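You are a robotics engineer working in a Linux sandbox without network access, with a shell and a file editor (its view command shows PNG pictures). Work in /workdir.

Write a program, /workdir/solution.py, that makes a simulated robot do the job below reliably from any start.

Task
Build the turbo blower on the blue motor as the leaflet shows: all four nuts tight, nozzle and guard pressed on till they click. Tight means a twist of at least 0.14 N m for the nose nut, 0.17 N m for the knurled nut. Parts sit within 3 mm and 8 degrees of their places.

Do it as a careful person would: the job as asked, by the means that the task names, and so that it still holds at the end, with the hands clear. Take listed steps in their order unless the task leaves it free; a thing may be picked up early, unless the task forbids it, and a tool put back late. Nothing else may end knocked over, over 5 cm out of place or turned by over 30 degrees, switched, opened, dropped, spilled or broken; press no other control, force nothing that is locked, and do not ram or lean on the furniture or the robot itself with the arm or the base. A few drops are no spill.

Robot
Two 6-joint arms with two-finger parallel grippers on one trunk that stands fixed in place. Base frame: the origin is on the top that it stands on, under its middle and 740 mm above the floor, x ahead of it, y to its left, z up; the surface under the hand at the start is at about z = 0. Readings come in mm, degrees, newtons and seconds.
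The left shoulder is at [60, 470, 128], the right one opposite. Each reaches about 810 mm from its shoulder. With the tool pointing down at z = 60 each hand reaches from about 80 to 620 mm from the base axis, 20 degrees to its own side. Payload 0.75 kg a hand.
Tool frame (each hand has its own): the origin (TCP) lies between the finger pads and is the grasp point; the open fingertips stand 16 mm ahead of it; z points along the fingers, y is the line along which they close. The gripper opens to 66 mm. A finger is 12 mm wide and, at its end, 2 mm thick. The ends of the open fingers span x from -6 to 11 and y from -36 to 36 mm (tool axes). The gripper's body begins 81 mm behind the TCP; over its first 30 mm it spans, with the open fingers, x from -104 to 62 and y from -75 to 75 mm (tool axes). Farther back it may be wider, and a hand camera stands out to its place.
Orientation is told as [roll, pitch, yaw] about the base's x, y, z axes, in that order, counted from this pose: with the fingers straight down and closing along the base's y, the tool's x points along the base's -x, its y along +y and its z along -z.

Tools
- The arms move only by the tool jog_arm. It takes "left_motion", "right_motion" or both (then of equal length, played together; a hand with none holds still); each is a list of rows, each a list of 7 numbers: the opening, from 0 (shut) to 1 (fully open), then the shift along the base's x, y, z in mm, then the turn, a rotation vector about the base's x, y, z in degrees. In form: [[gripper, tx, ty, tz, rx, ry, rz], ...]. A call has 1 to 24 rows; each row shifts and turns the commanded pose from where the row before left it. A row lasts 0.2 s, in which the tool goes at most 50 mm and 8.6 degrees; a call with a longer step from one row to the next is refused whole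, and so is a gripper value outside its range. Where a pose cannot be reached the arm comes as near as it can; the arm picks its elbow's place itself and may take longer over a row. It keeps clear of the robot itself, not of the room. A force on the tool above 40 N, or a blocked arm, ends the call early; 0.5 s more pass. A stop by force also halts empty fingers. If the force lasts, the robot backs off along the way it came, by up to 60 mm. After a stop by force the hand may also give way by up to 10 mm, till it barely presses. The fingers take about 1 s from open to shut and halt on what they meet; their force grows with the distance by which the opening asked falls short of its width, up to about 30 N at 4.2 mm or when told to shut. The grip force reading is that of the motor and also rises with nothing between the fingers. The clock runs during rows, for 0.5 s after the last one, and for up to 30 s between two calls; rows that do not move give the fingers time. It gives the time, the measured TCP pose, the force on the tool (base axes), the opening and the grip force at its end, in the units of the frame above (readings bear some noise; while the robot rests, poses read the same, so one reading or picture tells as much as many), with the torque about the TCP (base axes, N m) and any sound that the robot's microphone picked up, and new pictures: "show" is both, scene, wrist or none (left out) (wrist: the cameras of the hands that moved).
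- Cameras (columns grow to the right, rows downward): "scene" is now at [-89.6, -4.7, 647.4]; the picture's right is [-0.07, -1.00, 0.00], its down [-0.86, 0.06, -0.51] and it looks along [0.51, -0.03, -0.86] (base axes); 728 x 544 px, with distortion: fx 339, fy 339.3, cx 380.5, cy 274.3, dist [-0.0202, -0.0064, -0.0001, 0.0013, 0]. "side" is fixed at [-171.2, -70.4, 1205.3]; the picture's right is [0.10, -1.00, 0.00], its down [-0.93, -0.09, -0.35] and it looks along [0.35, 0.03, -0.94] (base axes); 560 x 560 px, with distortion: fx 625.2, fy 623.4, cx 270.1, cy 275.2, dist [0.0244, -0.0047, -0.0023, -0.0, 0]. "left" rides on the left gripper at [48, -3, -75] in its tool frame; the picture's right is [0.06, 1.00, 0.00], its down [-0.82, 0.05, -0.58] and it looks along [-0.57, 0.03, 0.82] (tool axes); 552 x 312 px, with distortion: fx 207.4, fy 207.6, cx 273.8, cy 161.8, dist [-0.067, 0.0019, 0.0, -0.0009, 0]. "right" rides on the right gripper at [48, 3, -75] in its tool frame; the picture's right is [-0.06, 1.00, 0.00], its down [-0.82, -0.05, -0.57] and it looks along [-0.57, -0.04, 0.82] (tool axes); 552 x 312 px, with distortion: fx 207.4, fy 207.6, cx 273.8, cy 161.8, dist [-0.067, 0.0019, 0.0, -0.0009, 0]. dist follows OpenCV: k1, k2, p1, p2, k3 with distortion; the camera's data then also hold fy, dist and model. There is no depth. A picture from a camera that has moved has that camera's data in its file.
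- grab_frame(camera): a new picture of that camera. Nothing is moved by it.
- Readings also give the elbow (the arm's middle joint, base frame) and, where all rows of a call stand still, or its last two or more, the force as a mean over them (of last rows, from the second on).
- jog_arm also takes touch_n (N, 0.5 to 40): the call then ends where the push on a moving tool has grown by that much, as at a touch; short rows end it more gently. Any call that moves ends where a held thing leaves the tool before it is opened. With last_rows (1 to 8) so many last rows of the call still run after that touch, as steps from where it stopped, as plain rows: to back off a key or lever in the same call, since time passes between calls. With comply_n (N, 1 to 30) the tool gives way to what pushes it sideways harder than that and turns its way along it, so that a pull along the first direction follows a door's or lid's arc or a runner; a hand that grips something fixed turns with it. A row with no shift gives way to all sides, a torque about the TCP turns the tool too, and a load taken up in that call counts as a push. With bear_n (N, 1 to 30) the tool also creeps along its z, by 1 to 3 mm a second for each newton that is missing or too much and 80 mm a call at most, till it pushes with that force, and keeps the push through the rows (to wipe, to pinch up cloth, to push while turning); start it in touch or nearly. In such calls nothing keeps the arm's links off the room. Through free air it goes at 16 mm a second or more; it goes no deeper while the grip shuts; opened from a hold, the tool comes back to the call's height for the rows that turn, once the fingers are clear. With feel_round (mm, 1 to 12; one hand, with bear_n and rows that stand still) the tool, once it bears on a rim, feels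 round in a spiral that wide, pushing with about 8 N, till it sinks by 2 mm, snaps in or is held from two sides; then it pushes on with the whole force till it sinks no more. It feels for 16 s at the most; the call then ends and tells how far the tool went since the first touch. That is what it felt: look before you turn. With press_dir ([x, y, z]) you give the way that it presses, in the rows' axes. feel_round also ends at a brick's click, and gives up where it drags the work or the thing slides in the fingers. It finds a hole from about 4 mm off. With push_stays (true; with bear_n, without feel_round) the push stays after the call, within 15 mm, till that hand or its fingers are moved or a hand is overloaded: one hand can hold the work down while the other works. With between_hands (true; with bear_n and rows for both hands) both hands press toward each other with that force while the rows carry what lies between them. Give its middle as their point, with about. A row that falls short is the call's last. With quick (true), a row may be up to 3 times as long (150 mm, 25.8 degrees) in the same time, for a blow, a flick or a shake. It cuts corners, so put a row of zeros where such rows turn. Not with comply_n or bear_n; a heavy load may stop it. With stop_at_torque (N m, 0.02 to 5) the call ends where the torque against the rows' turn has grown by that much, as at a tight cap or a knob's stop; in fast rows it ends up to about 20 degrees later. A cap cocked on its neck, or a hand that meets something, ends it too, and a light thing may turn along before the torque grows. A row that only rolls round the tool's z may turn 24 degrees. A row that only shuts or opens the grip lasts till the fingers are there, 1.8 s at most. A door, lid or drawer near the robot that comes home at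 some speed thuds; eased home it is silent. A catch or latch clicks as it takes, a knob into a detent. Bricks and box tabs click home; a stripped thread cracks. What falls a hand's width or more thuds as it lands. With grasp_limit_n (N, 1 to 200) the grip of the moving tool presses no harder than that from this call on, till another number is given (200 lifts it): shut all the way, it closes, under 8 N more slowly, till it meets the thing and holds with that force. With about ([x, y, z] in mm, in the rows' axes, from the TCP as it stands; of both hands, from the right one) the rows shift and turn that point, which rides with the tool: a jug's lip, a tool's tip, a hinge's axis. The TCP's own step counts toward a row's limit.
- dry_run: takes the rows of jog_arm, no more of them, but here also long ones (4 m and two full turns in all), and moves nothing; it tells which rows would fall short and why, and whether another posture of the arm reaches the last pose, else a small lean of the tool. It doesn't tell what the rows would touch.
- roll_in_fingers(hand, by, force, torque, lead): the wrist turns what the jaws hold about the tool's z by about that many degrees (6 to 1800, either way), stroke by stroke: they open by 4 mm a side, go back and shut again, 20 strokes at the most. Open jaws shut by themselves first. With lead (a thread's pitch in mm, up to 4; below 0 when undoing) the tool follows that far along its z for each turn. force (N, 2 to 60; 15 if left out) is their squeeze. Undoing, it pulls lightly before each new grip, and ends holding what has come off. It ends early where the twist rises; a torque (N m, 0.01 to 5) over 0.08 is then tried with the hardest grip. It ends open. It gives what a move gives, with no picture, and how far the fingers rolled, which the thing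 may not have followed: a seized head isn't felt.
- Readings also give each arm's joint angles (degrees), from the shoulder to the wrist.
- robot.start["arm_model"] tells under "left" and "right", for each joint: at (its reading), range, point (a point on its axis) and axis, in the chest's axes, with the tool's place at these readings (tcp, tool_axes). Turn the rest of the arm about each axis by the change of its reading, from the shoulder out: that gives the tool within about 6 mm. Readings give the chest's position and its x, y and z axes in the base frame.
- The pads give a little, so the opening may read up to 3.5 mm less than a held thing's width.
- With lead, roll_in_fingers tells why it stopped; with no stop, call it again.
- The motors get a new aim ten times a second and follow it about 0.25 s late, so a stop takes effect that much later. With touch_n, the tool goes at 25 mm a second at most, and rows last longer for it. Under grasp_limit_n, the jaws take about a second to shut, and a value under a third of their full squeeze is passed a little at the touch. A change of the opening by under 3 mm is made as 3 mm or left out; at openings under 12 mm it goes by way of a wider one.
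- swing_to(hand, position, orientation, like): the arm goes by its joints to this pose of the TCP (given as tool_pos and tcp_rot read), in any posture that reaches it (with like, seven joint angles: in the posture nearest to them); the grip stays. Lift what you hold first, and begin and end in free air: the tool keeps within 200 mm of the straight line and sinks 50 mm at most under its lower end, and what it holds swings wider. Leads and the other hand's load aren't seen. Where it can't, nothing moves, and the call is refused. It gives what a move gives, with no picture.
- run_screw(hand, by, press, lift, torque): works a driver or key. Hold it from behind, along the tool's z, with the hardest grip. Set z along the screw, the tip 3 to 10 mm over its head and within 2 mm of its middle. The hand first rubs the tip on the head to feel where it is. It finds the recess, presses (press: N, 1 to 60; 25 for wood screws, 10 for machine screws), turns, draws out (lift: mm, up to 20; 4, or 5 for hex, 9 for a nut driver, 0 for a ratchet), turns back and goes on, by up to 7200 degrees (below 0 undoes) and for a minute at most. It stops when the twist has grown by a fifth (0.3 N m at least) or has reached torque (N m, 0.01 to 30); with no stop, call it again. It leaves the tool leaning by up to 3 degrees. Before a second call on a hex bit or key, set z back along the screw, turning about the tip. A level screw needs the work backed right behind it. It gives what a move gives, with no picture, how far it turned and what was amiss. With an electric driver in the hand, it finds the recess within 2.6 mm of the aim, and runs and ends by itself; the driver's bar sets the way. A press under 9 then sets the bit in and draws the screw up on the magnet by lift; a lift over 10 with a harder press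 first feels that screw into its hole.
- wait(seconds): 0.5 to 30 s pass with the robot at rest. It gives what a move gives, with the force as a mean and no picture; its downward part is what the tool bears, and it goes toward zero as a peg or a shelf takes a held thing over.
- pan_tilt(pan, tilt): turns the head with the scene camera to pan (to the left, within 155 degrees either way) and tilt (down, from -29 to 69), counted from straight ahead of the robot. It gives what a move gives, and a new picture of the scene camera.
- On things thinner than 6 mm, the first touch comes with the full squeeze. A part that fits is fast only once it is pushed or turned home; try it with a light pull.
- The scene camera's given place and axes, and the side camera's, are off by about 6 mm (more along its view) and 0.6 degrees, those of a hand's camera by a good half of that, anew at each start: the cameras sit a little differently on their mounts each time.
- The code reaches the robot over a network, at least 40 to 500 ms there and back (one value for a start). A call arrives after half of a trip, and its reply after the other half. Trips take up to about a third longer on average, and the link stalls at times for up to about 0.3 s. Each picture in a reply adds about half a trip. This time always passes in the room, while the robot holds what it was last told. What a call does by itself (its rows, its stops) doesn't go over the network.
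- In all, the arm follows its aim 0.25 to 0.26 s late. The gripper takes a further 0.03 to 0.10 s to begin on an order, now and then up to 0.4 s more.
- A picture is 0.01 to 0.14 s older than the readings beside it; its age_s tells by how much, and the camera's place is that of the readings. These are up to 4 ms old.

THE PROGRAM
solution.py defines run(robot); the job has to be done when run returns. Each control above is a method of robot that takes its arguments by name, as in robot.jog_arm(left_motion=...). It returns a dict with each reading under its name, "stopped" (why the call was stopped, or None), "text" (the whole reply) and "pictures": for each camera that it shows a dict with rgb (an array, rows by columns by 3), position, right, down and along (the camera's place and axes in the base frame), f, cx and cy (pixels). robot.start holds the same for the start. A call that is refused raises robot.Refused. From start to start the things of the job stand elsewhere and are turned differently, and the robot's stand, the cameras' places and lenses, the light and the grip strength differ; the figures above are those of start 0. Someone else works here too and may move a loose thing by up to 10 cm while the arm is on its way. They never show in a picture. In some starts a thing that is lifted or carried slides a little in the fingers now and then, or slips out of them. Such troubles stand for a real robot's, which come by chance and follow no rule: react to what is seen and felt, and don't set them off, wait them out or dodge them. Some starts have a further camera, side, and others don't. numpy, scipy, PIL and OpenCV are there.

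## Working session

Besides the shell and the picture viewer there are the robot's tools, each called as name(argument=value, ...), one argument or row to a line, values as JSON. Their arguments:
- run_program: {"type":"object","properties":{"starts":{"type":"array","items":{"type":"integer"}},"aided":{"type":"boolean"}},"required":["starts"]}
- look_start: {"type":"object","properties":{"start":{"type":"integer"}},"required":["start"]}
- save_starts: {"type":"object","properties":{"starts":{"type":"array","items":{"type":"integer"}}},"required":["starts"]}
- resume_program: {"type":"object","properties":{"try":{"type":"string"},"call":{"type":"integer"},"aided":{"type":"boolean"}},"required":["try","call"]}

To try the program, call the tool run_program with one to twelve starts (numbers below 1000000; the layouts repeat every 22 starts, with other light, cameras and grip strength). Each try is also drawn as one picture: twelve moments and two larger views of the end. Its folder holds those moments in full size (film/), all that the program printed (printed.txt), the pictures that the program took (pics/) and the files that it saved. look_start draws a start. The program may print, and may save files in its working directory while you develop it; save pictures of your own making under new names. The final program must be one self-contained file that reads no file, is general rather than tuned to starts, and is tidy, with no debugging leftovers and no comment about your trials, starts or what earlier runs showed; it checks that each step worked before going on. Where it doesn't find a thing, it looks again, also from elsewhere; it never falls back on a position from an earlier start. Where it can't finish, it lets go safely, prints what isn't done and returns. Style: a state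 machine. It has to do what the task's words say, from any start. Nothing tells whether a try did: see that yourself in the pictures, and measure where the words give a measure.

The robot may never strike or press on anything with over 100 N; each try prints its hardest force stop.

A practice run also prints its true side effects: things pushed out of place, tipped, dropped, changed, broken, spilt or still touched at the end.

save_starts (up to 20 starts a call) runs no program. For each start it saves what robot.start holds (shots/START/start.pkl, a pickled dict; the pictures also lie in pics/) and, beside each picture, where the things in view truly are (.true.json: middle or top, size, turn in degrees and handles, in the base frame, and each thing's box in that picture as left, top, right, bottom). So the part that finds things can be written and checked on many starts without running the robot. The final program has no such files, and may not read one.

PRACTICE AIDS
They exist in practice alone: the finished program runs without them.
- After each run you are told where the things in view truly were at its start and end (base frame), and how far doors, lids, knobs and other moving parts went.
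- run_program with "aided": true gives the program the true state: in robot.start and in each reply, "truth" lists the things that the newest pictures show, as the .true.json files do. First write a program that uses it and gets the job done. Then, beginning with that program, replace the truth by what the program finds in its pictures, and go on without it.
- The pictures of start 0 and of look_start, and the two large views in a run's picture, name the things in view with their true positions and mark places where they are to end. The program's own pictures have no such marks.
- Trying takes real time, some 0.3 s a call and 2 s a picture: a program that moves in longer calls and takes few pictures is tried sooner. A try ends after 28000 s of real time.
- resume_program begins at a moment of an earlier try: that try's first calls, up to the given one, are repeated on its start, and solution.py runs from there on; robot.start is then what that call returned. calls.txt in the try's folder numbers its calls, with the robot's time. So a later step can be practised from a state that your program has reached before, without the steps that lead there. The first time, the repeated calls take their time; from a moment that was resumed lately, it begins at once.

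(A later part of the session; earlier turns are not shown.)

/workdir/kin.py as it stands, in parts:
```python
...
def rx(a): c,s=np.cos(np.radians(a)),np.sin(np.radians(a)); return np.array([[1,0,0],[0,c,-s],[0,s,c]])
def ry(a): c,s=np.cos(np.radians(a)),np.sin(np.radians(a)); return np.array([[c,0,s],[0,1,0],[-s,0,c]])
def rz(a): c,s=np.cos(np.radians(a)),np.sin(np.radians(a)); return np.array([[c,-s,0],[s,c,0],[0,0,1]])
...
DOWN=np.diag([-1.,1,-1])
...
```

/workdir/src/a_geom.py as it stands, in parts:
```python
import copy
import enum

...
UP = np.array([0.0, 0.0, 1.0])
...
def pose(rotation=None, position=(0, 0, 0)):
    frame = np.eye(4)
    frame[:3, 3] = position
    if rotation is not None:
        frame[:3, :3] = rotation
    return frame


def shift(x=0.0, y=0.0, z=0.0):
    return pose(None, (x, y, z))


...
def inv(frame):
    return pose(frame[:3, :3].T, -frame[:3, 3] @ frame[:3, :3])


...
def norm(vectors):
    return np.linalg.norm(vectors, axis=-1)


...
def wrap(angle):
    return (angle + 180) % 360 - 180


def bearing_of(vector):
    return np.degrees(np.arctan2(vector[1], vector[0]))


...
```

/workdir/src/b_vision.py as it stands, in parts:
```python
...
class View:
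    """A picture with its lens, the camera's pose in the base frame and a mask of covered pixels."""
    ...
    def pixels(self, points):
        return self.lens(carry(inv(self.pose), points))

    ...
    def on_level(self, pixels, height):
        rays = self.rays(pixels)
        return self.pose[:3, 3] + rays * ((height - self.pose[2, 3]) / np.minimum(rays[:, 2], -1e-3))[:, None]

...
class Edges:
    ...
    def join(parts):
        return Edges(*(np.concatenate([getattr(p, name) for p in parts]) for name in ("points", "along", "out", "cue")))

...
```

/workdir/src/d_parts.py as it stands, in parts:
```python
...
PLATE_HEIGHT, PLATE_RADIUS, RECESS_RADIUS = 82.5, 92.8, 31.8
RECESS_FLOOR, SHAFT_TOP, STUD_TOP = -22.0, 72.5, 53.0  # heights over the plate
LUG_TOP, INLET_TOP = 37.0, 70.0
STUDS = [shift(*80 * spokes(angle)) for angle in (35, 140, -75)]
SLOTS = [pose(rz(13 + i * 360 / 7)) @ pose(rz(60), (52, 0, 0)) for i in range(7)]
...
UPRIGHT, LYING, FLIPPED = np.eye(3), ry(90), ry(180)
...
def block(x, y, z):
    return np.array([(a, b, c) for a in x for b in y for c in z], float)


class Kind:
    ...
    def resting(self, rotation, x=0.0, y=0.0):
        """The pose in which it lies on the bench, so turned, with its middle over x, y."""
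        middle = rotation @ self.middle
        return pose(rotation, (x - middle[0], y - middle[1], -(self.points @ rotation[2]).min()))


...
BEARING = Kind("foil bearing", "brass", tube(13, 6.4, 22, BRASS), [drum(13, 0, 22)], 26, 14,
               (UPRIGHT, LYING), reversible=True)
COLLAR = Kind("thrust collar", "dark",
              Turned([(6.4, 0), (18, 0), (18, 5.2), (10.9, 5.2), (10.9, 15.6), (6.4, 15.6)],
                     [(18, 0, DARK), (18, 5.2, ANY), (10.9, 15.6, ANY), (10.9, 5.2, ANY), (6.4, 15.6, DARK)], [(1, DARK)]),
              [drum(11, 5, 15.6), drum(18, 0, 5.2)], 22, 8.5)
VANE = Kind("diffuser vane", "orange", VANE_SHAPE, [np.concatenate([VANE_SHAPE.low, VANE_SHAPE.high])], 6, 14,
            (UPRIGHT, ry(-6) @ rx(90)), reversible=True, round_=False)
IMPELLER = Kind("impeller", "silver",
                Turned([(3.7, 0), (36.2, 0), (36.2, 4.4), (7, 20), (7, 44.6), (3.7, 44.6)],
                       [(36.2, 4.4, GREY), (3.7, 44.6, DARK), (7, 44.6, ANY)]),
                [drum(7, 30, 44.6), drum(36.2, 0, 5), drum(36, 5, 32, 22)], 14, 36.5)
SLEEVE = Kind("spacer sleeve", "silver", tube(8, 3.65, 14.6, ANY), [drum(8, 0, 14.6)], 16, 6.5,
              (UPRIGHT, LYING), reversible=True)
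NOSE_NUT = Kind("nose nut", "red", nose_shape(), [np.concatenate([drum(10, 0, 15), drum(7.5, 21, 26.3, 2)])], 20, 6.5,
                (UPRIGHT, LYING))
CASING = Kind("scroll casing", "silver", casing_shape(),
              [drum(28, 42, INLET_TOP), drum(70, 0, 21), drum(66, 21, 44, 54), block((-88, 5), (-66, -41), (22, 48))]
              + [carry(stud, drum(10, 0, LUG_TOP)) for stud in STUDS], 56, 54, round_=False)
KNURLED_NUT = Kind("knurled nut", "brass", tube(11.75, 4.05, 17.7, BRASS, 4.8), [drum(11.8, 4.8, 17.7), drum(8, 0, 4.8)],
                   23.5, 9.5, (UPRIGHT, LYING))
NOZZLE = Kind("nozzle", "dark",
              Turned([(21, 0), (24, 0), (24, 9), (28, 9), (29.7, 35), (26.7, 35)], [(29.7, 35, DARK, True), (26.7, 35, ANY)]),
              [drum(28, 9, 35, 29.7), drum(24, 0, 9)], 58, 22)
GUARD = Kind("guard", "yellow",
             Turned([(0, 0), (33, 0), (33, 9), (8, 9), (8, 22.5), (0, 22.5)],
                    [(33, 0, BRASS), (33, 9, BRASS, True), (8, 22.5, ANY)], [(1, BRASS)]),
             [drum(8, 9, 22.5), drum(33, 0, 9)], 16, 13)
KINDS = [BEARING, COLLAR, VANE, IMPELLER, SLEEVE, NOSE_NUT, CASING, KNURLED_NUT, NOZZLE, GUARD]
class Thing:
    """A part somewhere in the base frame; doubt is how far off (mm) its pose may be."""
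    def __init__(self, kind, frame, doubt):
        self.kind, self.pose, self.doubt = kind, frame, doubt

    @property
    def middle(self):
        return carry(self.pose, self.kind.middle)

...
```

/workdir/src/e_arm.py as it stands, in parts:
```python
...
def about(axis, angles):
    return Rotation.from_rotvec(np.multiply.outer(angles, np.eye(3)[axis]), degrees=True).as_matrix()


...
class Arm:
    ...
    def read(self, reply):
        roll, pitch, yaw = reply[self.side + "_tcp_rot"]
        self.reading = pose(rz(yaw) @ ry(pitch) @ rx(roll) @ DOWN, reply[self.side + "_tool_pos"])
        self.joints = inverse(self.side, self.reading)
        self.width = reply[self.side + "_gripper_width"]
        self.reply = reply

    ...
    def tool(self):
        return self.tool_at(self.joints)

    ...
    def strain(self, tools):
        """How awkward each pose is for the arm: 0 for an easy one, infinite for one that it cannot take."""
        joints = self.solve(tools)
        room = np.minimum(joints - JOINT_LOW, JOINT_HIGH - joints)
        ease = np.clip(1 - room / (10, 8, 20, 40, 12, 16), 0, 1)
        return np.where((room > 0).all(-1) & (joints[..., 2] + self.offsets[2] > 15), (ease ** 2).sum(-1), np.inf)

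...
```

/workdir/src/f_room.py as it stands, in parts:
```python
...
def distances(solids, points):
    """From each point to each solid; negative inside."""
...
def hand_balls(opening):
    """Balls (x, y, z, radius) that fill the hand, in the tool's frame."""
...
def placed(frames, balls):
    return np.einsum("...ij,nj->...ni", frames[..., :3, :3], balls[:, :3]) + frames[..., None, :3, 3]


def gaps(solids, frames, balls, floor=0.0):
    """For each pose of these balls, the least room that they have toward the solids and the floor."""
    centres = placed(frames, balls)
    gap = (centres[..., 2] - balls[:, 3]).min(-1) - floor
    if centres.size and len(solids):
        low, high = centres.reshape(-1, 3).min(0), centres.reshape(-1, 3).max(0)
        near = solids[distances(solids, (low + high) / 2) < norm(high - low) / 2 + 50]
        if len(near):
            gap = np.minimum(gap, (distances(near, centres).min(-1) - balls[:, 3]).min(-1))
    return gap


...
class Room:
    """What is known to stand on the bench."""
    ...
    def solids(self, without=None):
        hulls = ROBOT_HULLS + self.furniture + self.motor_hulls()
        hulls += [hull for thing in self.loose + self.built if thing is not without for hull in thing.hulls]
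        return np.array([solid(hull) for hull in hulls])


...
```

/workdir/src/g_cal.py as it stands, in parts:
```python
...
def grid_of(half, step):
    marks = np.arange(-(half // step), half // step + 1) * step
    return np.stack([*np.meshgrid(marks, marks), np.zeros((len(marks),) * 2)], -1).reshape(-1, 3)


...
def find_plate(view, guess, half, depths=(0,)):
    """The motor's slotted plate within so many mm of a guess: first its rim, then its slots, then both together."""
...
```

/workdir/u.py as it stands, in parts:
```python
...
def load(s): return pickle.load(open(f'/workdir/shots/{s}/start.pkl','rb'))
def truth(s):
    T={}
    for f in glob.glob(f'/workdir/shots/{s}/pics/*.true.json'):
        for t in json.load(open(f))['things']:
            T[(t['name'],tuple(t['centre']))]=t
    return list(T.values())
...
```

```bash
cd /workdir && python - <<'E'
import re
s=open('src/f_room.py').read()
s=s.replace('''def gaps(solids, frames, balls, floor=0.0):
    """For each pose of these balls, the least room that they have toward the solids and the floor."""
    centres = placed(frames, balls)
    gap = (centres[..., 2] - balls[:, 3]).min(-1) - floor
''','''def gaps(solids, frames, balls):
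    """For each pose of these balls, the least room that they have; the fingers' ends may come close to the bench."""
    centres = placed(frames, balls)
    gap = (centres[..., 2] - balls[:, 3] + 7 * (balls[:, 3] < 5)).min(-1)
''')
open('src/f_room.py','w').write(s)
E
cat > src/h_plan.py <<'E'
# ---------------------------------------------------------------- the leaflet's steps, and how to hold each part

class Step:
    """One part to fit. seats: its poses on the motor, of which any free one will do. It first meets the motor
    `entry` mm above its seat, and the fingers can bring it down to `lowest` mm above it."""

    def __init__(self, kind, seats, entry, lowest=0.0, twist_needed=0.0, clicks=False):
        self.kind, self.seats, self.entry, self.lowest = kind, seats, entry, lowest
        self.twist_needed, self.clicks = twist_needed, clicks


def on_shaft(kind, height, **options):
    return Step(kind, [shift(z=height)], SHAFT_TOP - height, **options)


STEPS = ([on_shaft(BEARING, -44, lowest=20), on_shaft(COLLAR, -22, lowest=4)]
         + [Step(VANE, [slot @ shift(z=-4) for slot in SLOTS], 4)] * 7
         + [on_shaft(IMPELLER, 0), on_shaft(SLEEVE, 44.6), on_shaft(NOSE_NUT, 59.2, twist_needed=0.14),
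            on_shaft(CASING, 0)]
         + [Step(KNURLED_NUT, [stud @ shift(z=LUG_TOP) for stud in STUDS], STUD_TOP - LUG_TOP, twist_needed=0.17)] * 3
         + [Step(NOZZLE, [shift(z=INLET_TOP - 9)], 9, clicks=True), Step(GUARD, [shift(z=INLET_TOP + 22)], 4, clicks=True)])
BACK_OFF = 55.0


class Grips:
    """The ways to hold a kind of part, as the tool's poses in its frame: by the side it is taken from, and by slant."""

    def __init__(self, kind):
        self.sides = np.arange(0, 360, 90 if kind is VANE else 15)
        self.slants = np.arange(-140, 141, 10) if len(kind.rests) > 1 else np.arange(-50, 51, 10)
        lengthwise = np.repeat((self.sides % 180 > 0) & (kind is VANE), len(self.slants))
        self.widths = np.where(lengthwise, 2 * kind.radius, kind.width)
        self.slant = np.tile(self.slants, len(self.sides))
        self.fitting = ~lengthwise & (np.abs(self.slant) <= (0 if kind in (NOSE_NUT, KNURLED_NUT) else 40))
        wide = kind.points[norm(kind.points[:, :2]) > self.widths.max() / 2 + 3]
        shelf = wide[:, 2].max() + 3.5 if len(wide) else 0
        contact = shift(0 if kind in (NOSE_NUT, KNURLED_NUT) else -3, 0, -14)
        self.tools = np.array([pose(rz(side) @ ry(slant) @ DOWN,
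                                    max(kind.tips + 2, shelf + 5 * abs(np.sin(np.radians(slant)))) * UP) @ contact
                               for side in self.sides for slant in self.slants])


GRIPS = {kind: Grips(kind) for kind in KINDS}


def opening_for(width):
    return min(width + 13, FULL_OPENING)


def reach_costs(arm, solids, tools, way_out, opening):
    """How awkward it is to work in each of these poses and to leave it by a straight way; infinite if impossible."""
    tilt = np.degrees(np.arccos(np.clip(-tools[:, 2, 2], -1, 1)))
    way_out = np.broadcast_to(way_out, (len(tools), 3))
    away = lambda share: tools + np.pad(share * way_out[..., None], ((0, 0), (0, 1), (3, 0)))
    costs = (tilt / 35) ** 2 + arm.strain(tools) + 0.5 * arm.strain(away(1))
    costs[(tilt > 62) | (np.abs(tools[:, 2, 1]) > 0.2)] = np.inf
    possible = np.isfinite(costs)
    gap = np.min([gaps(solids, away(share)[possible], hand_balls(opening)) for share in (0, 0.15, 0.35, 0.6, 1)], 0)
    costs[possible] += np.where(gap > 0.8, 4 * np.clip(1 - gap / 9, 0, 1) ** 2, np.inf)
    return costs


def bench_costs(arm, solids, kind, frame):
    """For each grip, the cost of taking the part from this pose on the bench or of setting it down there."""
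    grips = GRIPS[kind]
    costs = np.full(len(grips.tools), np.inf)
    for width in set(grips.widths):
        tools = frame @ grips.tools[grips.widths == width]
        costs[grips.widths == width] = reach_costs(arm, solids, tools, -BACK_OFF * tools[:, :3, 2], opening_for(width))
    return costs


def seat_costs(arm, solids, step, seat):
    """For each grip, the cost of fitting the part into this seat."""
    grips = GRIPS[step.kind]
    costs = np.full(len(grips.tools), np.inf)
    lift = max(step.lowest, PLATE_HEIGHT + 9 - step.kind.tips - seat[2, 3])
    tools = shift(z=lift) @ seat @ grips.tools[grips.fitting]
    costs[grips.fitting] = 2 * reach_costs(arm, solids, tools, (step.entry + 10 - lift) * UP, step.kind.width + 3)
    return costs


def best_turns(kind, frame, costs):
    """A round part may be put down turned any way: for each grip, the least cost and the part's pose for it."""
    grips = GRIPS[kind]
    if not kind.round:
        return costs, np.repeat(frame[None], len(costs), 0)
    table = costs.reshape(len(grips.sides), -1)
    turns = (grips.sides[table.argmin(0)] - grips.sides[:, None]).ravel()
    frames = np.tile(frame, (len(costs), 1, 1))
    frames[:, :3, :3] = frame[:3, :3] @ about(2, turns)
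    return np.tile(table.min(0), len(grips.sides)), frames


def stances(kind, frame):
    """The poses that describe a part as it lies: a reversible one may count either end as its top."""
    other = frame @ pose(rx(180), kind.height * UP)
    return [frame, other] if kind.reversible else [frame]


class Plan:
    """Which arm takes a part how, and where it puts it: into a seat, or onto the bench to be taken anew."""

    def __init__(self, cost=np.inf, arm=None, start=None, grip=0, target=None, seat=None):
        self.cost, self.arm, self.start, self.grip, self.target, self.seat = cost, arm, start, grip, target, seat

    def __lt__(self, other):
        return self.cost < other.cost


class Planner:
    """Finds the easiest way to bring one loose part into its seat."""

    def __init__(self, arms, room, step, thing, seats):
        self.arms, self.kind, self.thing = arms, step.kind, thing
        self.solids = room.solids(without=thing)
        self.fits = [(arm, seat, *best_turns(self.kind, room.motor @ seat, seat_costs(arm, self.solids, step, room.motor @ seat)))
                     for arm in arms for seat in seats]

    def takes(self, frame):
        return [(arm, start, bench_costs(arm, self.solids, self.kind, start))
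                for arm in self.arms for start in stances(self.kind, frame)]

    def direct(self, takes):
        plans = [Plan()]
        for arm, start, taking in takes:
            for fitting_arm, seat, fitting, targets in self.fits:
                if fitting_arm is arm:
                    grip = (taking + fitting).argmin()
                    plans.append(Plan(taking[grip] + fitting[grip], arm, start, grip, targets[grip], seat))
        return min(plans)

    def free_spots(self):
        """Places on the bench with room for the part and the fingers, well apart, the most handy first."""
        spots = grid_of(450, 15) + (300, 0, 0)
        spots = spots[(spots[:, 0] > 60) & (spots[:, 0] < 460)]
        room = distances(self.solids, spots[:, None] + np.outer((5, 40, 75), UP)).min((1, 2)) - self.kind.radius
        spots, room = spots[room > 14], room[room > 14]
        far = np.array([norm(spots[:, :2] - SHOULDERS[arm.side][:2]) for arm in self.arms])
        easy = [min(fitting.min() for fitting_arm, _, fitting, _ in self.fits if fitting_arm is arm) for arm in self.arms]
        near = np.argmin([norm(self.thing.middle - SHOULDERS[arm.side]) for arm in self.arms])
        stretch = np.clip((far - 430) / 110, 0, None) ** 2 + np.clip((280 - far) / 60, 0, None) ** 2
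        worry = (stretch[near] + (stretch + np.array(easy)[:, None]).min(0) + 3 * np.clip(1 - room / 60, 0, 1) ** 2
                 + norm(spots - self.thing.middle) / 600)
        chosen = []
        for spot in spots[np.argsort(worry)]:
            if all(norm(spot - other) > 40 for other in chosen):
                chosen.append(spot)
                yield spot

    def by_the_bench(self, takes):
        plans = [Plan()]
        for number, spot in enumerate(self.free_spots()):
            for yaw in [0] if self.kind.round else range(0, 360, 30 if self.kind is VANE else 90):
                frame = pose(rz(yaw), spot)
                there = [(arm, frame, bench_costs(arm, self.solids, self.kind, frame)) for arm in self.arms]
                rest = self.direct(there).cost
                for putting_arm, _, putting in there:
                    putting, targets = best_turns(self.kind, frame, putting)
                    for arm, start, taking in takes:
                        if arm is putting_arm:
                            grip = (taking + putting).argmin()
                            plans.append(Plan(taking[grip] + putting[grip] + rest + 2, arm, start, grip, targets[grip]))
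            if number >= (2 if np.isfinite(min(plans).cost) else 12):
                break
        return min(plans)

    def best(self):
        takes = self.takes(self.thing.pose)
        plan = self.direct(takes)
        if plan.cost > 4.5:
            plan = min(plan, self.by_the_bench(takes))
        return plan
E
cat > devtruth.py <<'E'
TRUE_NAMES={'foil bearing':BEARING,'thrust collar':COLLAR,'small impeller':IMPELLER,'spacer sleeve':SLEEVE,'diffuser vane':VANE,'scroll casing':CASING,'nose nut':NOSE_NUT,'knurled nut':KNURLED_NUT}
def true_thing(t):
    k=TRUE_NAMES[t['name']]; x,y,z=t['centre']; yaw=t['yaw']
    if k is CASING: x,y=t['handles'][0][:2]; yaw-=90
    if t['tilt']>45 and t['tilt']<135: R=rz(yaw)@k.rests[-1]
    else: R=rz(yaw)
    T=k.resting(R,x,y); T[2,3]+=t['foot_top_z'][0] if t['foot_top_z'][0]>3 or t['foot_top_z'][0]<-3 else 0
    return Thing(k,T,3)
E
cat > t.py <<'E'
from dv import *
exec(open('devtruth.py').read())
import time,sys
class R: pass
for s in range(int(sys.argv[1]),int(sys.argv[2])):
    r=R(); r.start=load(s); room=Room(); room.start=r.start
    v=View(r.start['pictures']['scene']); f=find_plate(v,shift(310,0,PLATE_HEIGHT),170); p=v.on_level(v.pixels(f.pose[:3,3]),82.5)[0]
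    m=(270+50*round((p[0]-270)/50),50*round(p[1]/50)); room.motor=shift(*m,PLATE_HEIGHT)
    room.furniture=[block((540,650),(-50,600),(0,290)),block((355,405),(m[1]+160,m[1]+410),(0,10))]
    arms=[Arm(r,'left'),Arm(r,'right')]
    room.loose=[true_thing(t) for t in truth(s)]
    out=[]; t0=time.time(); used=[]
    for st in STEPS:
        c=[t for t in room.loose if t.kind is st.kind]
        if not c: continue
        seats=[x for x in st.seats if not any(x is y for y in used)]
        pl=[(Planner(arms,room,st,t,seats).best(),t) for t in c[:1]]; p,t=min(pl,key=lambda x:x[0].cost)
        o=st.kind.name.split()[-1][:4]+':'
        if p.arm is None: out.append(o+'NONE%s'%t.middle.round()); room.loose.remove(t); continue
        o+='%s%d/%.1f'%(p.arm.side[0],GRIPS[st.kind].slant[p.grip],p.cost)
        if p.seat is None:
            t.pose=p.target; p=Planner(arms,room,st,t,seats).best(); o+='>%s%d/%.1f'%(p.arm.side[0],GRIPS[st.kind].slant[p.grip],p.cost)
            if p.seat is None: o+='AGAIN'; p.seat=seats[0]
        used.append(p.seat); room.loose.remove(t); t.pose=room.motor@p.seat; room.built.append(t); out.append(o)
    print(s,m,' '.join(out),round(time.time()-t0))
E
python t.py 0 11 > o1.txt 2>&1 & python t.py 11 22 > o2.txt 2>&1; wait; cat o1.txt o2.txt
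```

```text
0 (320, -50) bear:l20/1.1 coll:l20/1.1 vane:l-30/2.7 vane:l0/0.0 vane:l0/0.0 vane:l-10/0.6 vane:l-20/1.3 vane:r-20/1.0 vane:l0/2.0>r0/0.0 impe:l20/3.3 slee:r0/1.7 nut:l-50/5.7>r0/0.4 casi:r0/0.0 nut:r0/0.0 nut:r0/0.0 nut:NONE[ 108. -344.    9.] 3
1 (320, -50) bear:l20/1.1 coll:l20/1.1 vane:l0/0.0 vane:NONE[428.   5.   3.] vane:l0/0.0 vane:l-10/0.2 vane:l10/2.7>l-10/0.6 vane:l20/1.6 vane:l-30/3.8>r0/0.0 impe:l20/3.3 slee:l20/2.5 nut:r40/5.7>r0/0.4 casi:r0/0.0 nut:l10/2.2>l0/0.0 nut:r0/0.0 nut:NONE[ 106. -215.    9.] 5
2 (270, 50) bear:l0/0.0 coll:l0/0.1 vane:l20/1.5 vane:l0/0.0 vane:l0/1.3 vane:l0/0.0 vane:l-20/1.0 vane:l0/0.0 vane:l-10/0.3 impe:l0/2.4 slee:l0/1.5 nut:r-50/5.8>l0/0.4 casi:r-20/1.0 nut:r0/0.1 nut:r0/2.0>l0/0.0 nut:r0/2.0>l0/0.0 2
3 (320, 50) bear:l0/0.0 coll:l0/0.1 vane:l0/0.0 vane:l0/0.0 vane:l0/1.3 vane:l-20/1.5 vane:l0/0.0 vane:l0/0.0 vane:l30/3.5>l0/0.0 impe:l0/2.4 slee:l0/1.6 nut:NONE[146.   3.  10.] casi:r-20/1.1 nut:r0/0.0 nut:r0/2.0>l0/0.0 nut:r0/2.0>l0/0.0 3
4 (320, 0) bear:l10/0.3 coll:l0/0.3 vane:l20/1.0 vane:l10/2.2>l0/0.0 vane:r0/0.0 vane:l0/0.1 vane:l-10/0.2 vane:l-10/2.4>l10/0.2 vane:NONE[444. -16.  12.] impe:l10/2.6 slee:l0/1.7 nut:NONE[213.  92.  10.] casi:r10/0.3 nut:r0/0.0 nut:r0/2.0>l0/0.0 nut:r0/2.1>l0/0.1 6
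5 (320, 0) bear:l10/0.3 coll:l0/0.3 vane:l-20/1.1 vane:l0/0.0 vane:NONE[386. 430.   3.] vane:l0/0.0 vane:l0/0.0 vane:NONE[420.  -6.  12.] vane:r10/4.8>r0/0.0 impe:l10/2.6 slee:l0/1.7 nut:r-50/6.1>r0/0.7 casi:r10/0.3 nut:l-30/3.6>l0/0.0 nut:r0/0.0 nut:r-40/5.2>l0/0.1 6
6 (270, -100) bear:l20/1.4 coll:r10/0.3 vane:l0/0.2 vane:l30/4.8>l-10/0.2 vane:r0/0.0 vane:l-20/1.0 vane:l30/4.0 vane:l-20/3.7 vane:r0/3.7 impe:l0/4.4>r0/2.4 slee:r0/1.5 nut:r-50/5.8>r0/0.4 casi:r0/0.0 nut:r0/0.0 nut:r0/0.0 nut:r0/0.0 2
7 (320, 100) bear:l0/0.0 coll:l0/0.1 vane:NONE[483. 131.  12.] vane:l10/4.4>l0/0.0 vane:l0/0.1 vane:l0/0.0 vane:l0/0.0 vane:l0/0.0 vane:l20/1.7 impe:l0/2.4 slee:NONE[519. 107.   7.] nut:NONE[461.  66.  10.] casi:r0/4.4>r-30/2.4 nut:l0/0.0 nut:l20/3.5>l0/0.0 nut:l0/0.0 6
8 (320, -50) bear:l-20/1.6 coll:r10/0.5 vane:l0/0.0 vane:l0/0.0 vane:l-10/0.3 vane:l-10/0.6 vane:l20/4.5>l-20/1.3 vane:r10/0.7 vane:r0/0.0 impe:r10/2.6 slee:r0/1.5 nut:r-50/5.8>r0/0.4 casi:r10/0.2 nut:r0/0.0 nut:r0/0.0 nut:NONE[ 355. -387.    9.] 2
9 (320, 50) bear:l0/0.0 coll:l0/0.1 vane:l0/0.0 vane:l30/3.0 vane:l0/0.0 vane:l0/0.0 vane:l0/0.1 vane:l-20/1.7 vane:r30/6.0>l0/0.0 impe:l0/2.4 slee:l0/1.5 nut:l40/5.9>l0/0.4 casi:r-20/1.1 nut:r0/0.0 nut:r0/2.0>l0/0.0 nut:l-30/3.6>l0/0.0 3
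10 (320, -100) bear:r-10/0.3 coll:r10/0.3 vane:l-10/0.4 vane:r0/0.0 vane:r-10/4.5>r0/0.0 vane:l-20/3.9 vane:l20/3.4>r0/0.0 vane:r10/2.2>r0/0.0 vane:r-10/0.6 impe:l0/4.4>r0/2.4 slee:r0/1.5 nut:NONE[ 308. -235.   10.] casi:r0/0.0 nut:r0/0.0 nut:r0/0.0 nut:r0/0.0 4
11 (320, 50) bear:l0/0.0 coll:l0/0.1 vane:l0/0.0 vane:l0/0.0 vane:l-30/4.4>l0/0.0 vane:NONE[531. 422.  12.] vane:l0/0.0 vane:NONE[462.  67.  12.] vane:l0/3.0>l0/0.0 impe:l0/2.4 slee:l0/1.5 nut:NONE[ 205. -370.   10.] casi:r20/1.1 nut:r0/0.0 nut:l0/0.0 nut:r0/2.0>l0/0.0 8
12 (320, 0) bear:l10/0.3 coll:l0/0.3 vane:l0/0.0 vane:l0/0.0 vane:r0/0.0 vane:l0/0.0 vane:l-10/0.2 vane:l0/2.2>l10/0.2 vane:l0/2.0>r0/0.0 impe:l10/2.6 slee:r0/1.7 nut:r-50/6.6>r0/0.7 casi:r10/0.3 nut:r0/0.0 nut:r0/2.0>l0/0.0 nut:r10/2.3>l0/0.1 3
13 (320, 0) bear:l10/0.3 coll:l0/0.3 vane:l0/0.2 vane:l0/0.0 vane:r0/0.0 vane:l0/0.0 vane:l-10/0.2 vane:l10/0.2 vane:r-20/2.6 impe:l10/2.6 slee:l0/1.7 nut:NONE[107. 103.  10.] casi:r10/0.3 nut:r0/1.2 nut:l0/0.3 nut:r10/2.4>l0/0.1 3
14 (320, 50) bear:l10/0.5 coll:l0/0.1 vane:l0/0.0 vane:l20/2.4 vane:l30/4.6 vane:l-10/0.3 vane:l0/0.0 vane:l-10/1.0 vane:l-10/0.2 impe:l0/2.4 slee:l0/1.5 nut:NONE[216.  15.  10.] casi:r-20/1.1 nut:r0/0.0 nut:r0/2.0>l0/0.0 nut:r10/2.5>l0/0.0 3
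15 (320, -50) bear:l20/1.1 coll:r0/0.1 vane:l0/0.0 vane:l0/0.0 vane:l-10/0.2 vane:l-20/1.6 vane:l-20/1.4 vane:r20/2.9>r0/0.0 vane:l20/1.6 impe:l20/3.3 slee:r0/1.5 nut:l-50/5.7>r0/0.4 casi:r0/0.0 nut:r0/0.0 nut:r0/0.0 nut:NONE[ 463. -480.    9.] 2
16 (320, -50) bear:l20/1.1 coll:r40/5.8 vane:l10/2.2>l0/0.0 vane:r0/0.1 vane:l0/1.0 vane:l-20/2.5 vane:l10/2.4>l-10/0.2 vane:l-20/2.6 vane:l0/2.0>r0/0.0 impe:l20/3.3 slee:l20/2.5 nut:r-50/5.7>r0/0.4 casi:r0/0.0 nut:l0/0.0 nut:r30/3.6>r0/0.0 nut:NONE[ 142. -255.    9.] 4
17 (270, -50) bear:l-10/0.4 coll:l10/0.4 vane:l0/0.0 vane:l0/0.0 vane:l-20/4.4>r0/0.0 vane:l-10/0.2 vane:r30/4.2 vane:r0/0.0 vane:r-10/0.3 impe:l-10/3.2 slee:l20/3.8 nut:NONE[251.  90.  10.] casi:r0/0.0 nut:r0/0.6 nut:r0/0.0 nut:r0/0.2 3
18 (320, 50) bear:l0/0.0 coll:l0/0.1 vane:l-20/1.0 vane:l10/0.5 vane:l20/1.1 vane:r10/0.6 vane:l0/0.1 vane:l0/0.0 vane:l-30/3.4 impe:l0/2.4 slee:l0/1.5 nut:l-50/8.6>l0/0.4 casi:r-20/1.1 nut:r0/0.0 nut:r10/2.2>l0/0.0 nut:r0/2.0>l0/0.0 2
19 (320, 50) bear:l10/0.4 coll:l0/0.1 vane:l0/0.0 vane:l0/0.0 vane:l0/0.3 vane:l0/0.0 vane:l0/0.0 vane:l0/0.0 vane:NONE[422.  75.  12.] impe:l0/2.4 slee:l0/1.5 nut:r-50/6.1>l0/0.4 casi:r-20/1.1 nut:r0/0.0 nut:l0/0.0 nut:r10/2.2>l0/0.0 4
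20 (320, 50) bear:l0/0.0 coll:NONE[505.   7.   8.] vane:l0/0.0 vane:l10/0.2 vane:l0/0.0 vane:l0/0.0 vane:l0/0.0 vane:l0/0.1 vane:NONE[466. 106.  12.] impe:l0/2.4 slee:l0/1.5 nut:r40/5.7>l0/0.4 casi:r-20/1.2 nut:r0/0.0 nut:r0/2.0>l0/0.0 nut:l0/0.0 4
21 (320, 50) bear:l0/0.0 coll:l10/0.5 vane:l0/0.0 vane:NONE[505.  40.  12.] vane:l20/2.3 vane:l0/0.0 vane:l0/0.0 vane:l0/0.0 vane:l-10/0.3 impe:l0/2.4 slee:l0/1.5 nut:l40/5.7>l0/0.4 casi:r20/1.1 nut:l0/2.9 nut:r0/0.0 nut:r0/2.0>l0/0.0 3
```

```bash
cd /workdir && cat > src/h_plan.py <<'E'
# ---------------------------------------------------------------- the leaflet's steps, and how to hold each part

class Step:
    """One part to fit. seats: its poses on the motor, of which any free one will do. It first meets the motor
    `entry` mm above its seat, and the fingers can bring it down to `lowest` mm above it."""

    def __init__(self, kind, seats, entry, lowest=0.0, twist_needed=0.0, clicks=False):
        self.kind, self.seats, self.entry, self.lowest = kind, seats, entry, lowest
        self.twist_needed, self.clicks = twist_needed, clicks


def on_shaft(kind, height, **options):
    return Step(kind, [shift(z=height)], SHAFT_TOP - height, **options)


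STEPS = ([on_shaft(BEARING, -44, lowest=20), on_shaft(COLLAR, -22, lowest=4)]
         + [Step(VANE, [slot @ shift(z=-4) for slot in SLOTS], 4)] * 7
         + [on_shaft(IMPELLER, 0), on_shaft(SLEEVE, 44.6), on_shaft(NOSE_NUT, 59.2, twist_needed=0.14),
            on_shaft(CASING, 0)]
         + [Step(KNURLED_NUT, [stud @ shift(z=LUG_TOP) for stud in STUDS], STUD_TOP - LUG_TOP, twist_needed=0.17)] * 3
         + [Step(NOZZLE, [shift(z=INLET_TOP - 9)], 9, clicks=True), Step(GUARD, [shift(z=INLET_TOP + 22)], 4, clicks=True)])
BACK_OFF = 55.0
TURNS = np.array([pose(rz(angle)) for angle in range(0, 360, 15)])


class Grips:
    """The ways to hold a kind of part, as the tool's poses in its frame. The tool comes from one of its sides,
    slanting about the line along which the fingers close, and in a tight place also rolled."""

    def __init__(self, kind):
        nut = kind in (NOSE_NUT, KNURLED_NUT)
        sides = [a + b for a in range(0, 360, 90) for b in (-20, 0, 20)] if kind is VANE else range(0, 360, 15)
        steepest = 140 if len(kind.rests) > 1 else 50
        slants = sorted([*range(-steepest, steepest + 1, 10), -5, 5])
        rolls = (-24, -12, 0, 12, 24) if kind.width < 40 else (0,)
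        self.side, self.slant, self.roll = np.reshape(np.meshgrid(sides, slants, rolls), (3, -1))
        askew = np.abs(wrap(4 * self.side) / 4) * (kind is VANE)
        self.lengthwise = (kind is VANE) & (np.abs(np.sin(np.radians(self.side))) > 0.7)
        self.widths = np.where(self.lengthwise, 30, kind.width + askew / 4)
        self.plain = (self.roll == 0) & (askew == 0)
        self.fitting = self.plain & ~self.lengthwise & (np.abs(self.slant) <= (10 if nut else 40))
        self.risk = (self.roll / 12) ** 2 + askew / 10 * (1 + 3 * self.lengthwise) + self.lengthwise
        wide = kind.points[norm(kind.points[:, :2]) > self.widths.max() / 2 + 3]
        shelf = wide[:, 2].max() + 3.5 if len(wide) else -9
        dip = 5 * np.abs(np.sin(np.radians(self.slant))) + kind.width / 2 * np.abs(np.sin(np.radians(self.roll)))
        self.tools = np.tile(np.eye(4), (len(self.side), 1, 1))
        self.tools[:, :3, :3] = about(2, self.side) @ about(1, self.slant) @ about(0, self.roll) @ DOWN
        self.tools[:, 2, 3] = np.maximum(kind.tips + 2, shelf + dip)
        self.risk[self.tools[:, 2, 3] > kind.height - 2] = np.inf
        self.tools = self.tools @ shift(0 if nut else -3, 0, -14)


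GRIPS = {kind: Grips(kind) for kind in KINDS}


def opening_for(width):
    return min(width + 12, FULL_OPENING)


def tilt_of(tools):
    return np.degrees(np.arccos(np.clip(-tools[..., 2, 2], -1, 1)))


def tightness(gap):
    return np.where(gap > 0.8, 4 * np.clip(1 - gap / 9, 0, 1) ** 2, np.inf)


def off_the_bench(tools, width):
    """The same poses, raised as far as needed to keep the fingertips' corners just over the bench."""
    corners = block((-1.6, 8.5), (-width / 2 - 1, width / 2 + 1), (16,))
    tools = tools.copy()
    tools[..., 2, 3] += np.maximum(0.2 - placed(tools, corners)[..., 2].min(-1), 0)
    return tools


def reach_costs(arm, solids, tools, way_out, opening):
    """How awkward it is to work in each of these poses and to leave it by a straight way; infinite if impossible."""
    way_out = np.broadcast_to(way_out, (len(tools), 3))
    costs = np.where(tilt_of(tools) < 62, (tilt_of(tools) / 35) ** 2, np.inf)
    away = lambda share: (tools + np.pad(share * way_out[..., None], ((0, 0), (0, 1), (3, 0))))[np.isfinite(costs)]
    for share, weight in ((0, 1), (1, 0.5)):
        if np.isfinite(costs).any():
            costs[np.isfinite(costs)] += weight * arm.strain(away(share))
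    gap = np.min([gaps(solids, away(share), hand_balls(opening)) for share in (0, 0.15, 0.35, 0.6, 1)], 0)
    costs[np.isfinite(costs)] += tightness(gap)
    return costs


def stances(kind, frame):
    """The poses that describe a part as it lies: a reversible one may count either end as its top."""
    other = frame @ pose(rx(180), kind.height * UP)
    return [stance for stance in (frame, other)[:1 + kind.reversible] if stance[2, 2] > -0.7]


class Choice:
    """An arm, its tool's pose and the part's pose that goes with it."""

    def __init__(self, cost=np.inf, arm=None, tool=None, part=None, width=0.0, seat=None):
        self.cost, self.arm, self.tool, self.part, self.width, self.seat = cost, arm, tool, part, width, seat

    def __lt__(self, other):
        return self.cost < other.cost


class Planner:
    """Chooses how to take a loose part, and where to put it: into a seat, or onto the bench to be taken anew."""

    def __init__(self, arms, room, step, seats, thing):
        self.arms, self.step, self.kind, self.thing = arms, step, step.kind, thing
        self.solids = room.solids(without=thing)
        self.seats = [(seat, room.motor @ seat) for seat in seats]
        self.grips = grips = GRIPS[self.kind]
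        self.fitting = {arm: np.full(len(grips.tools), np.inf) for arm in arms}
        for arm, fitting in self.fitting.items():
            fitting[grips.fitting] = np.min([self.seat_costs(arm, frame @ grips.tools[grips.fitting])
                                             for _, frame in self.seats], 0)
            for slant in set(grips.slant) if self.kind.round else ():
                fitting[grips.fitting & (grips.slant == slant)] = fitting[grips.slant == slant].min()
        self.detour = min(fitting.min() for fitting in self.fitting.values()) + 2 + 2 * thing.moves

    def seat_costs(self, arm, tools):
        lift = max(self.step.lowest, 9 - self.kind.tips - self.step.seats[0][2, 3])
        return 2 * reach_costs(arm, self.solids, shift(z=lift) @ tools, (self.step.entry + 8 - lift) * UP,
                               self.kind.width + 3)

    def grip(self, frame, arms=None, plain=False):
        grips, choices = self.grips, [Choice()]
        standing = (tilt_of(grips.tools) / 35) ** 2 + tightness(gaps([], grips.tools, hand_balls(30)))
        standing = np.where(tilt_of(grips.tools) < 62, standing, 9).clip(0, 9)
        for arm, stance, width in itertools.product(arms or self.arms, stances(self.kind, frame), set(grips.widths)):
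            tools = stance @ grips.tools
            level = np.abs(tools[:, 2, 1]) < np.sin(np.radians(np.abs(grips.roll) + 9))
            these = np.flatnonzero((grips.widths == width) & level & (grips.plain if plain else ~grips.plain))
            tools = off_the_bench(tools[these], width)
            costs = (reach_costs(arm, self.solids, tools, -BACK_OFF * tools[:, :3, 2], opening_for(width))
                     + (grips.risk + np.minimum(self.fitting[arm], self.detour + standing))[these])
            if len(costs):
                choices.append(Choice(costs.min(), arm, tools[costs.argmin()], stance, width))
        return min(choices)

    def take(self):
        choice = self.grip(self.thing.pose, plain=True)
        return choice if choice.cost < self.detour + 1 else min(choice, self.grip(self.thing.pose))

    def into_seat(self, arm, hold):
        choices = [Choice()]
        slant = tilt_of(inv(hold))
        lengthwise = self.kind is VANE and abs(hold[1, 0]) > 0.5
        if slant < (14 if self.step.twist_needed else 46) and not lengthwise:
            for seat, frame in self.seats:
                parts = frame @ (TURNS if self.kind.round else TURNS[:1])
                costs = self.seat_costs(arm, parts @ inv(hold))
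                choices.append(Choice(costs.min(), arm, parts[costs.argmin()] @ inv(hold), parts[costs.argmin()], seat=seat))
        return min(choices)

    def free_spots(self, arm):
        """Places on the bench with room for the part and the fingers, well apart, the most handy first."""
        spots = grid_of(450, 15) + (300, 0, 0)
        spots = spots[(spots[:, 0] > 60) & (spots[:, 0] < 460)]
        room = distances(self.solids, spots[:, None] + np.outer((5, 40, 75), UP)).min((1, 2)) - self.kind.radius
        spots, room = spots[room > 12], room[room > 12]
        far = {other: norm(spots[:, :2] - SHOULDERS[other.side][:2]) for other in self.arms}
        stretch = {other: np.clip((d - 430) / 110, 0, None) ** 2 + np.clip((280 - d) / 60, 0, None) ** 2
                   for other, d in far.items()}
        worry = (stretch[arm] + np.min([stretch[other] + min(self.fitting[other].min(), 20) for other in self.arms], 0)
                 + 4 * np.clip(1 - room / 80, 0, 1) ** 2 + norm(spots - arm.tool[:3, 3]) / 600)
        chosen = []
        for spot in spots[np.argsort(worry)]:
            if all(norm(spot - other) > 45 for other in chosen):
                chosen.append(spot)
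                yield spot

    def onto_bench(self, arm, hold, width):
        choices = [Choice()]
        for number, spot in enumerate(self.free_spots(arm)):
            for rest in self.kind.rests:
                parts = shift(*spot) @ TURNS @ self.kind.resting(rest)
                if self.kind.round and rest is not UPRIGHT:
                    parts = parts @ pose(rz(bearing_of(-hold[1, :2]) + 90))
                    parts = np.concatenate([parts, parts @ pose(rz(180))])
                tools = parts @ inv(hold)
                costs = reach_costs(arm, self.solids, tools, -BACK_OFF * tools[:, :3, 2], opening_for(width))
                for i in np.argsort(costs)[:1 if self.kind.round and rest is UPRIGHT else 6]:
                    if np.isfinite(costs[i]):
                        choices.append(Choice(costs[i] + self.grip(parts[i], plain=True).cost, arm, tools[i], parts[i]))
                if np.isfinite(min(choices).cost):
                    break
            if number >= (2 if np.isfinite(min(choices).cost) else 12):
                break
        return min(choices)

    def put(self, arm, hold, width):
        choice = self.into_seat(arm, hold)
        if choice.cost > self.detour + 0.5:
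            aside = self.onto_bench(arm, hold, width)
            aside.cost += 2 + 2 * self.thing.moves
            choice = min(choice, aside)
        return choice
E
sed -i 's/^import enum$/import enum\nimport itertools/' src/a_geom.py
python - <<'E'
s=open('/workdir/src/d_parts.py').read()
s=s.replace('''        self.kind, self.pose, self.doubt = kind, frame, doubt
''','''        self.kind, self.pose, self.doubt = kind, frame, doubt
        self.moves = 0
''')
open('/workdir/src/d_parts.py','w').write(s)
E
cat > plantest.py <<'E'
from dv import *
exec(open('devtruth.py').read())
import time,sys
class R: pass
for s in range(int(sys.argv[1]),int(sys.argv[2])):
    r=R(); r.start=load(s); room=Room(); room.start=r.start
    v=View(r.start['pictures']['scene']); f=find_plate(v,shift(310,0,PLATE_HEIGHT),170); p=v.on_level(v.pixels(f.pose[:3,3]),82.5)[0]
    m=(270+50*round((p[0]-270)/50),50*round(p[1]/50)); room.motor=shift(*m,PLATE_HEIGHT)
    room.furniture=[block((355,405),(m[1]+160,m[1]+410),(0,10))]
    arms=[Arm(r,'left'),Arm(r,'right')]
    room.loose=[true_thing(t) for t in truth(s)]
    out=[]; t0=time.time(); used=[]
    for st in STEPS:
        c=[t for t in room.loose if t.kind is st.kind]
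        if not c: continue
        seats=[x for x in st.seats if not any(x is y for y in used)]
        t=min(c,key=lambda t:Planner(arms,room,st,seats,t).take().cost); o=st.kind.name.split()[-1][:2]+':'
        for k in range(4):
            P=Planner(arms,room,st,seats,t); g=P.take()
            if g.arm is None: o+='NONE%s'%t.middle.round(); p=Choice(); break
            hold=inv(g.tool)@g.part; p=P.put(g.arm,hold,g.width)
            o+='%s%d'%(g.arm.side[0],round(tilt_of(g.tool)))+('/%.0f'%g.cost if g.cost>4 else '')
            if p.arm is None: o+='NOPUT'; break
            if p.seat is not None: break
            o+='>'; t.pose=p.part; t.moves+=1
        if p.seat is None: p.seat=seats[0]
        used.append(p.seat); room.loose.remove(t); t.pose=room.motor@p.seat; room.built.append(t); out.append(o)
    print(s,m,' '.join(out),round(time.time()-t0))
E
python plantest.py 0 11 > o1.txt 2>&1 & python plantest.py 11 22 > o2.txt 2>&1; wait; cat o1.txt o2.txt
```

```text
0 (320, -50) be:l20 co:l20 va:l0 va:l0 va:l10 va:l10 va:l20 va:l0>r0 va:l30>r0 im:l20 sl:r5 nu:l40/6>r0 ca:r0 nu:r0 nu:r0 nu:r10 7
1 (320, -50) be:l20 co:l20 va:l0 va:l0 va:l10 va:l10 va:r20 va:l20 va:r27/15>r40/9>r0 im:l20 sl:l20 nu:r50/6>r0 ca:r0 nu:r0 nu:r0 nu:r10 7
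2 (270, 50) be:l0 co:l0 va:l0 va:l0 va:l0 va:l0 va:l10 va:l0 va:l20 im:l5 sl:l0 nu:r40/6>r10 ca:r20 nu:r0 nu:l10 nu:r0>l0 6
3 (320, 50) be:l0 co:l0 va:l0 va:l0 va:l0 va:l0 va:l20 va:l5 va:l30>l10 im:l0 sl:l5 nu:l0/11>l50/8>l0 ca:r20 nu:r0 nu:l10 nu:r0>l0 7
4 (320, 0) be:r5 co:l5 va:l0 va:l0 va:l0 va:l0 va:l10 va:l20>l10 va:r12/5>r0 im:l5 sl:l5 nu:l41/7>l5 ca:r10 nu:r0 nu:r10 nu:r0>l0 8
5 (320, 0) be:l5 co:r5 va:l0 va:l0 va:l0 va:r10 va:l20>r0 va:l53/8>l0 va:l31/9>l10 im:l5 sl:l5 nu:r40/6>r5 ca:r10 nu:r0 nu:r10 nu:l40/5>l0 10
6 (270, -100) be:l20 co:r10 va:r0 va:l0 va:l10 va:r0 va:l20 va:l30>r0 va:l30/5>r10 im:l5/4>r0 sl:r0 nu:r40/6>r0 ca:r0 nu:r0 nu:r0 nu:r0 10
7 (320, 100) be:l0 co:l0 va:l0 va:l0 va:l0 va:l0 va:l0 va:l20 va:l16/5>l10 im:l0 sl:l5 nu:l0/12>l50/8>l0 ca:r0>r30 nu:l0 nu:l0 nu:l20>l0 10
8 (320, -50) be:l20 co:r10 va:l0 va:l0 va:r0 va:r5 va:l10 va:l20 va:l0>r0 im:r10 sl:r0 nu:r40/6>r0 ca:r5 nu:r0 nu:r0 nu:r10 5
9 (320, 50) be:l0 co:l0 va:l0 va:l0 va:l0 va:l0 va:l0 va:l5 va:r30/6>r10 im:l0 sl:l0 nu:l50/6>l0 ca:r20 nu:r0 nu:r0>l0 nu:l30>l0 10
10 (320, -100) be:r5 co:r5 va:r0 va:r0 va:l10 va:l10 va:l5>r0 va:r10>r0 va:l20/5>r10 im:l0/4>r0 sl:r0 nu:r20/12>r50/8>r0 ca:r0 nu:r0 nu:r0 nu:r0 11
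11 (320, 50) be:l0 co:l0 va:l0 va:l0 va:l0 va:l0 va:l0 va:l5 va:l13>l10 im:l0 sl:l0 nu:r45/11>l0 ca:r20 nu:r0 nu:l0 nu:r0>l0 8
12 (320, 0) be:l5 co:l5 va:l0 va:r0 va:l0 va:l0 va:l10 va:l10 va:l0>r0 im:l5 sl:r5 nu:r40/6>r5 ca:r10 nu:r0 nu:l5 nu:r5>l0 6
13 (320, 0) be:l5 co:l5 va:l0 va:l0 va:l0 va:l0 va:r0 va:l10 va:r20>l10 im:l5 sl:r5 nu:l0/11>l50/8>l5 ca:r10 nu:r0 nu:r10 nu:r10>l0 7
14 (320, 50) be:l10 co:l0 va:l0 va:l0 va:l0 va:l0 va:l5 va:l5 va:l30/6>l10 im:l0 sl:l0 nu:l54/13>l0 ca:r20 nu:r0 nu:r0>l0 nu:r10>l0 8
15 (320, -50) be:l20 co:r0 va:l0 va:l0 va:l10 va:l10 va:l20 va:l0>r0 va:l20>r0 im:l20 sl:r0 nu:l40/6>r0 ca:r0 nu:r0 nu:r0 nu:r10 8
16 (320, -50) be:l20 co:r5 va:l0 va:l0 va:r0 va:l10 va:l20 va:l20 va:l20>r0 im:l20 sl:l20 nu:r40/6>r0 ca:r0 nu:r0 nu:r0 nu:r30>r10 8
17 (270, -50) be:l10 co:l10 va:l0 va:r0 va:r0 va:l0 va:l10 va:r20/4>r0 va:l20/5>l20 im:l10 sl:l20 nu:l10/11>l50/8>l10 ca:r0 nu:r0 nu:r0 nu:r5 10
18 (320, 50) be:l0 co:l0 va:l0 va:l0 va:l10 va:r10 va:l20 va:l30 va:l20 im:l0 sl:l0 nu:l51/8>l0 ca:r20 nu:r0 nu:r0>l0 nu:r5>l0 6
19 (320, 50) be:l10 co:l0 va:l0 va:l0 va:l0 va:l0 va:l0 va:l0 va:l20/5>l10 im:l0 sl:l0 nu:r40/6>l0 ca:r20 nu:l0 nu:r0 nu:r5>l0 8
20 (320, 50) be:l0 co:l20 va:l0 va:l0 va:l0 va:l0 va:l0 va:l0 va:l20>l10 im:l0 sl:l0 nu:r50/6>l0 ca:r20 nu:l0 nu:r0 nu:l10 6
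21 (320, 50) be:l0 co:l5 va:l0 va:l0 va:l0 va:l0 va:l0 va:l0 va:l20>l10 im:l0 sl:l0 nu:l50/6>l0 ca:r20 nu:r0 nu:l10 nu:r0>l0 6
```

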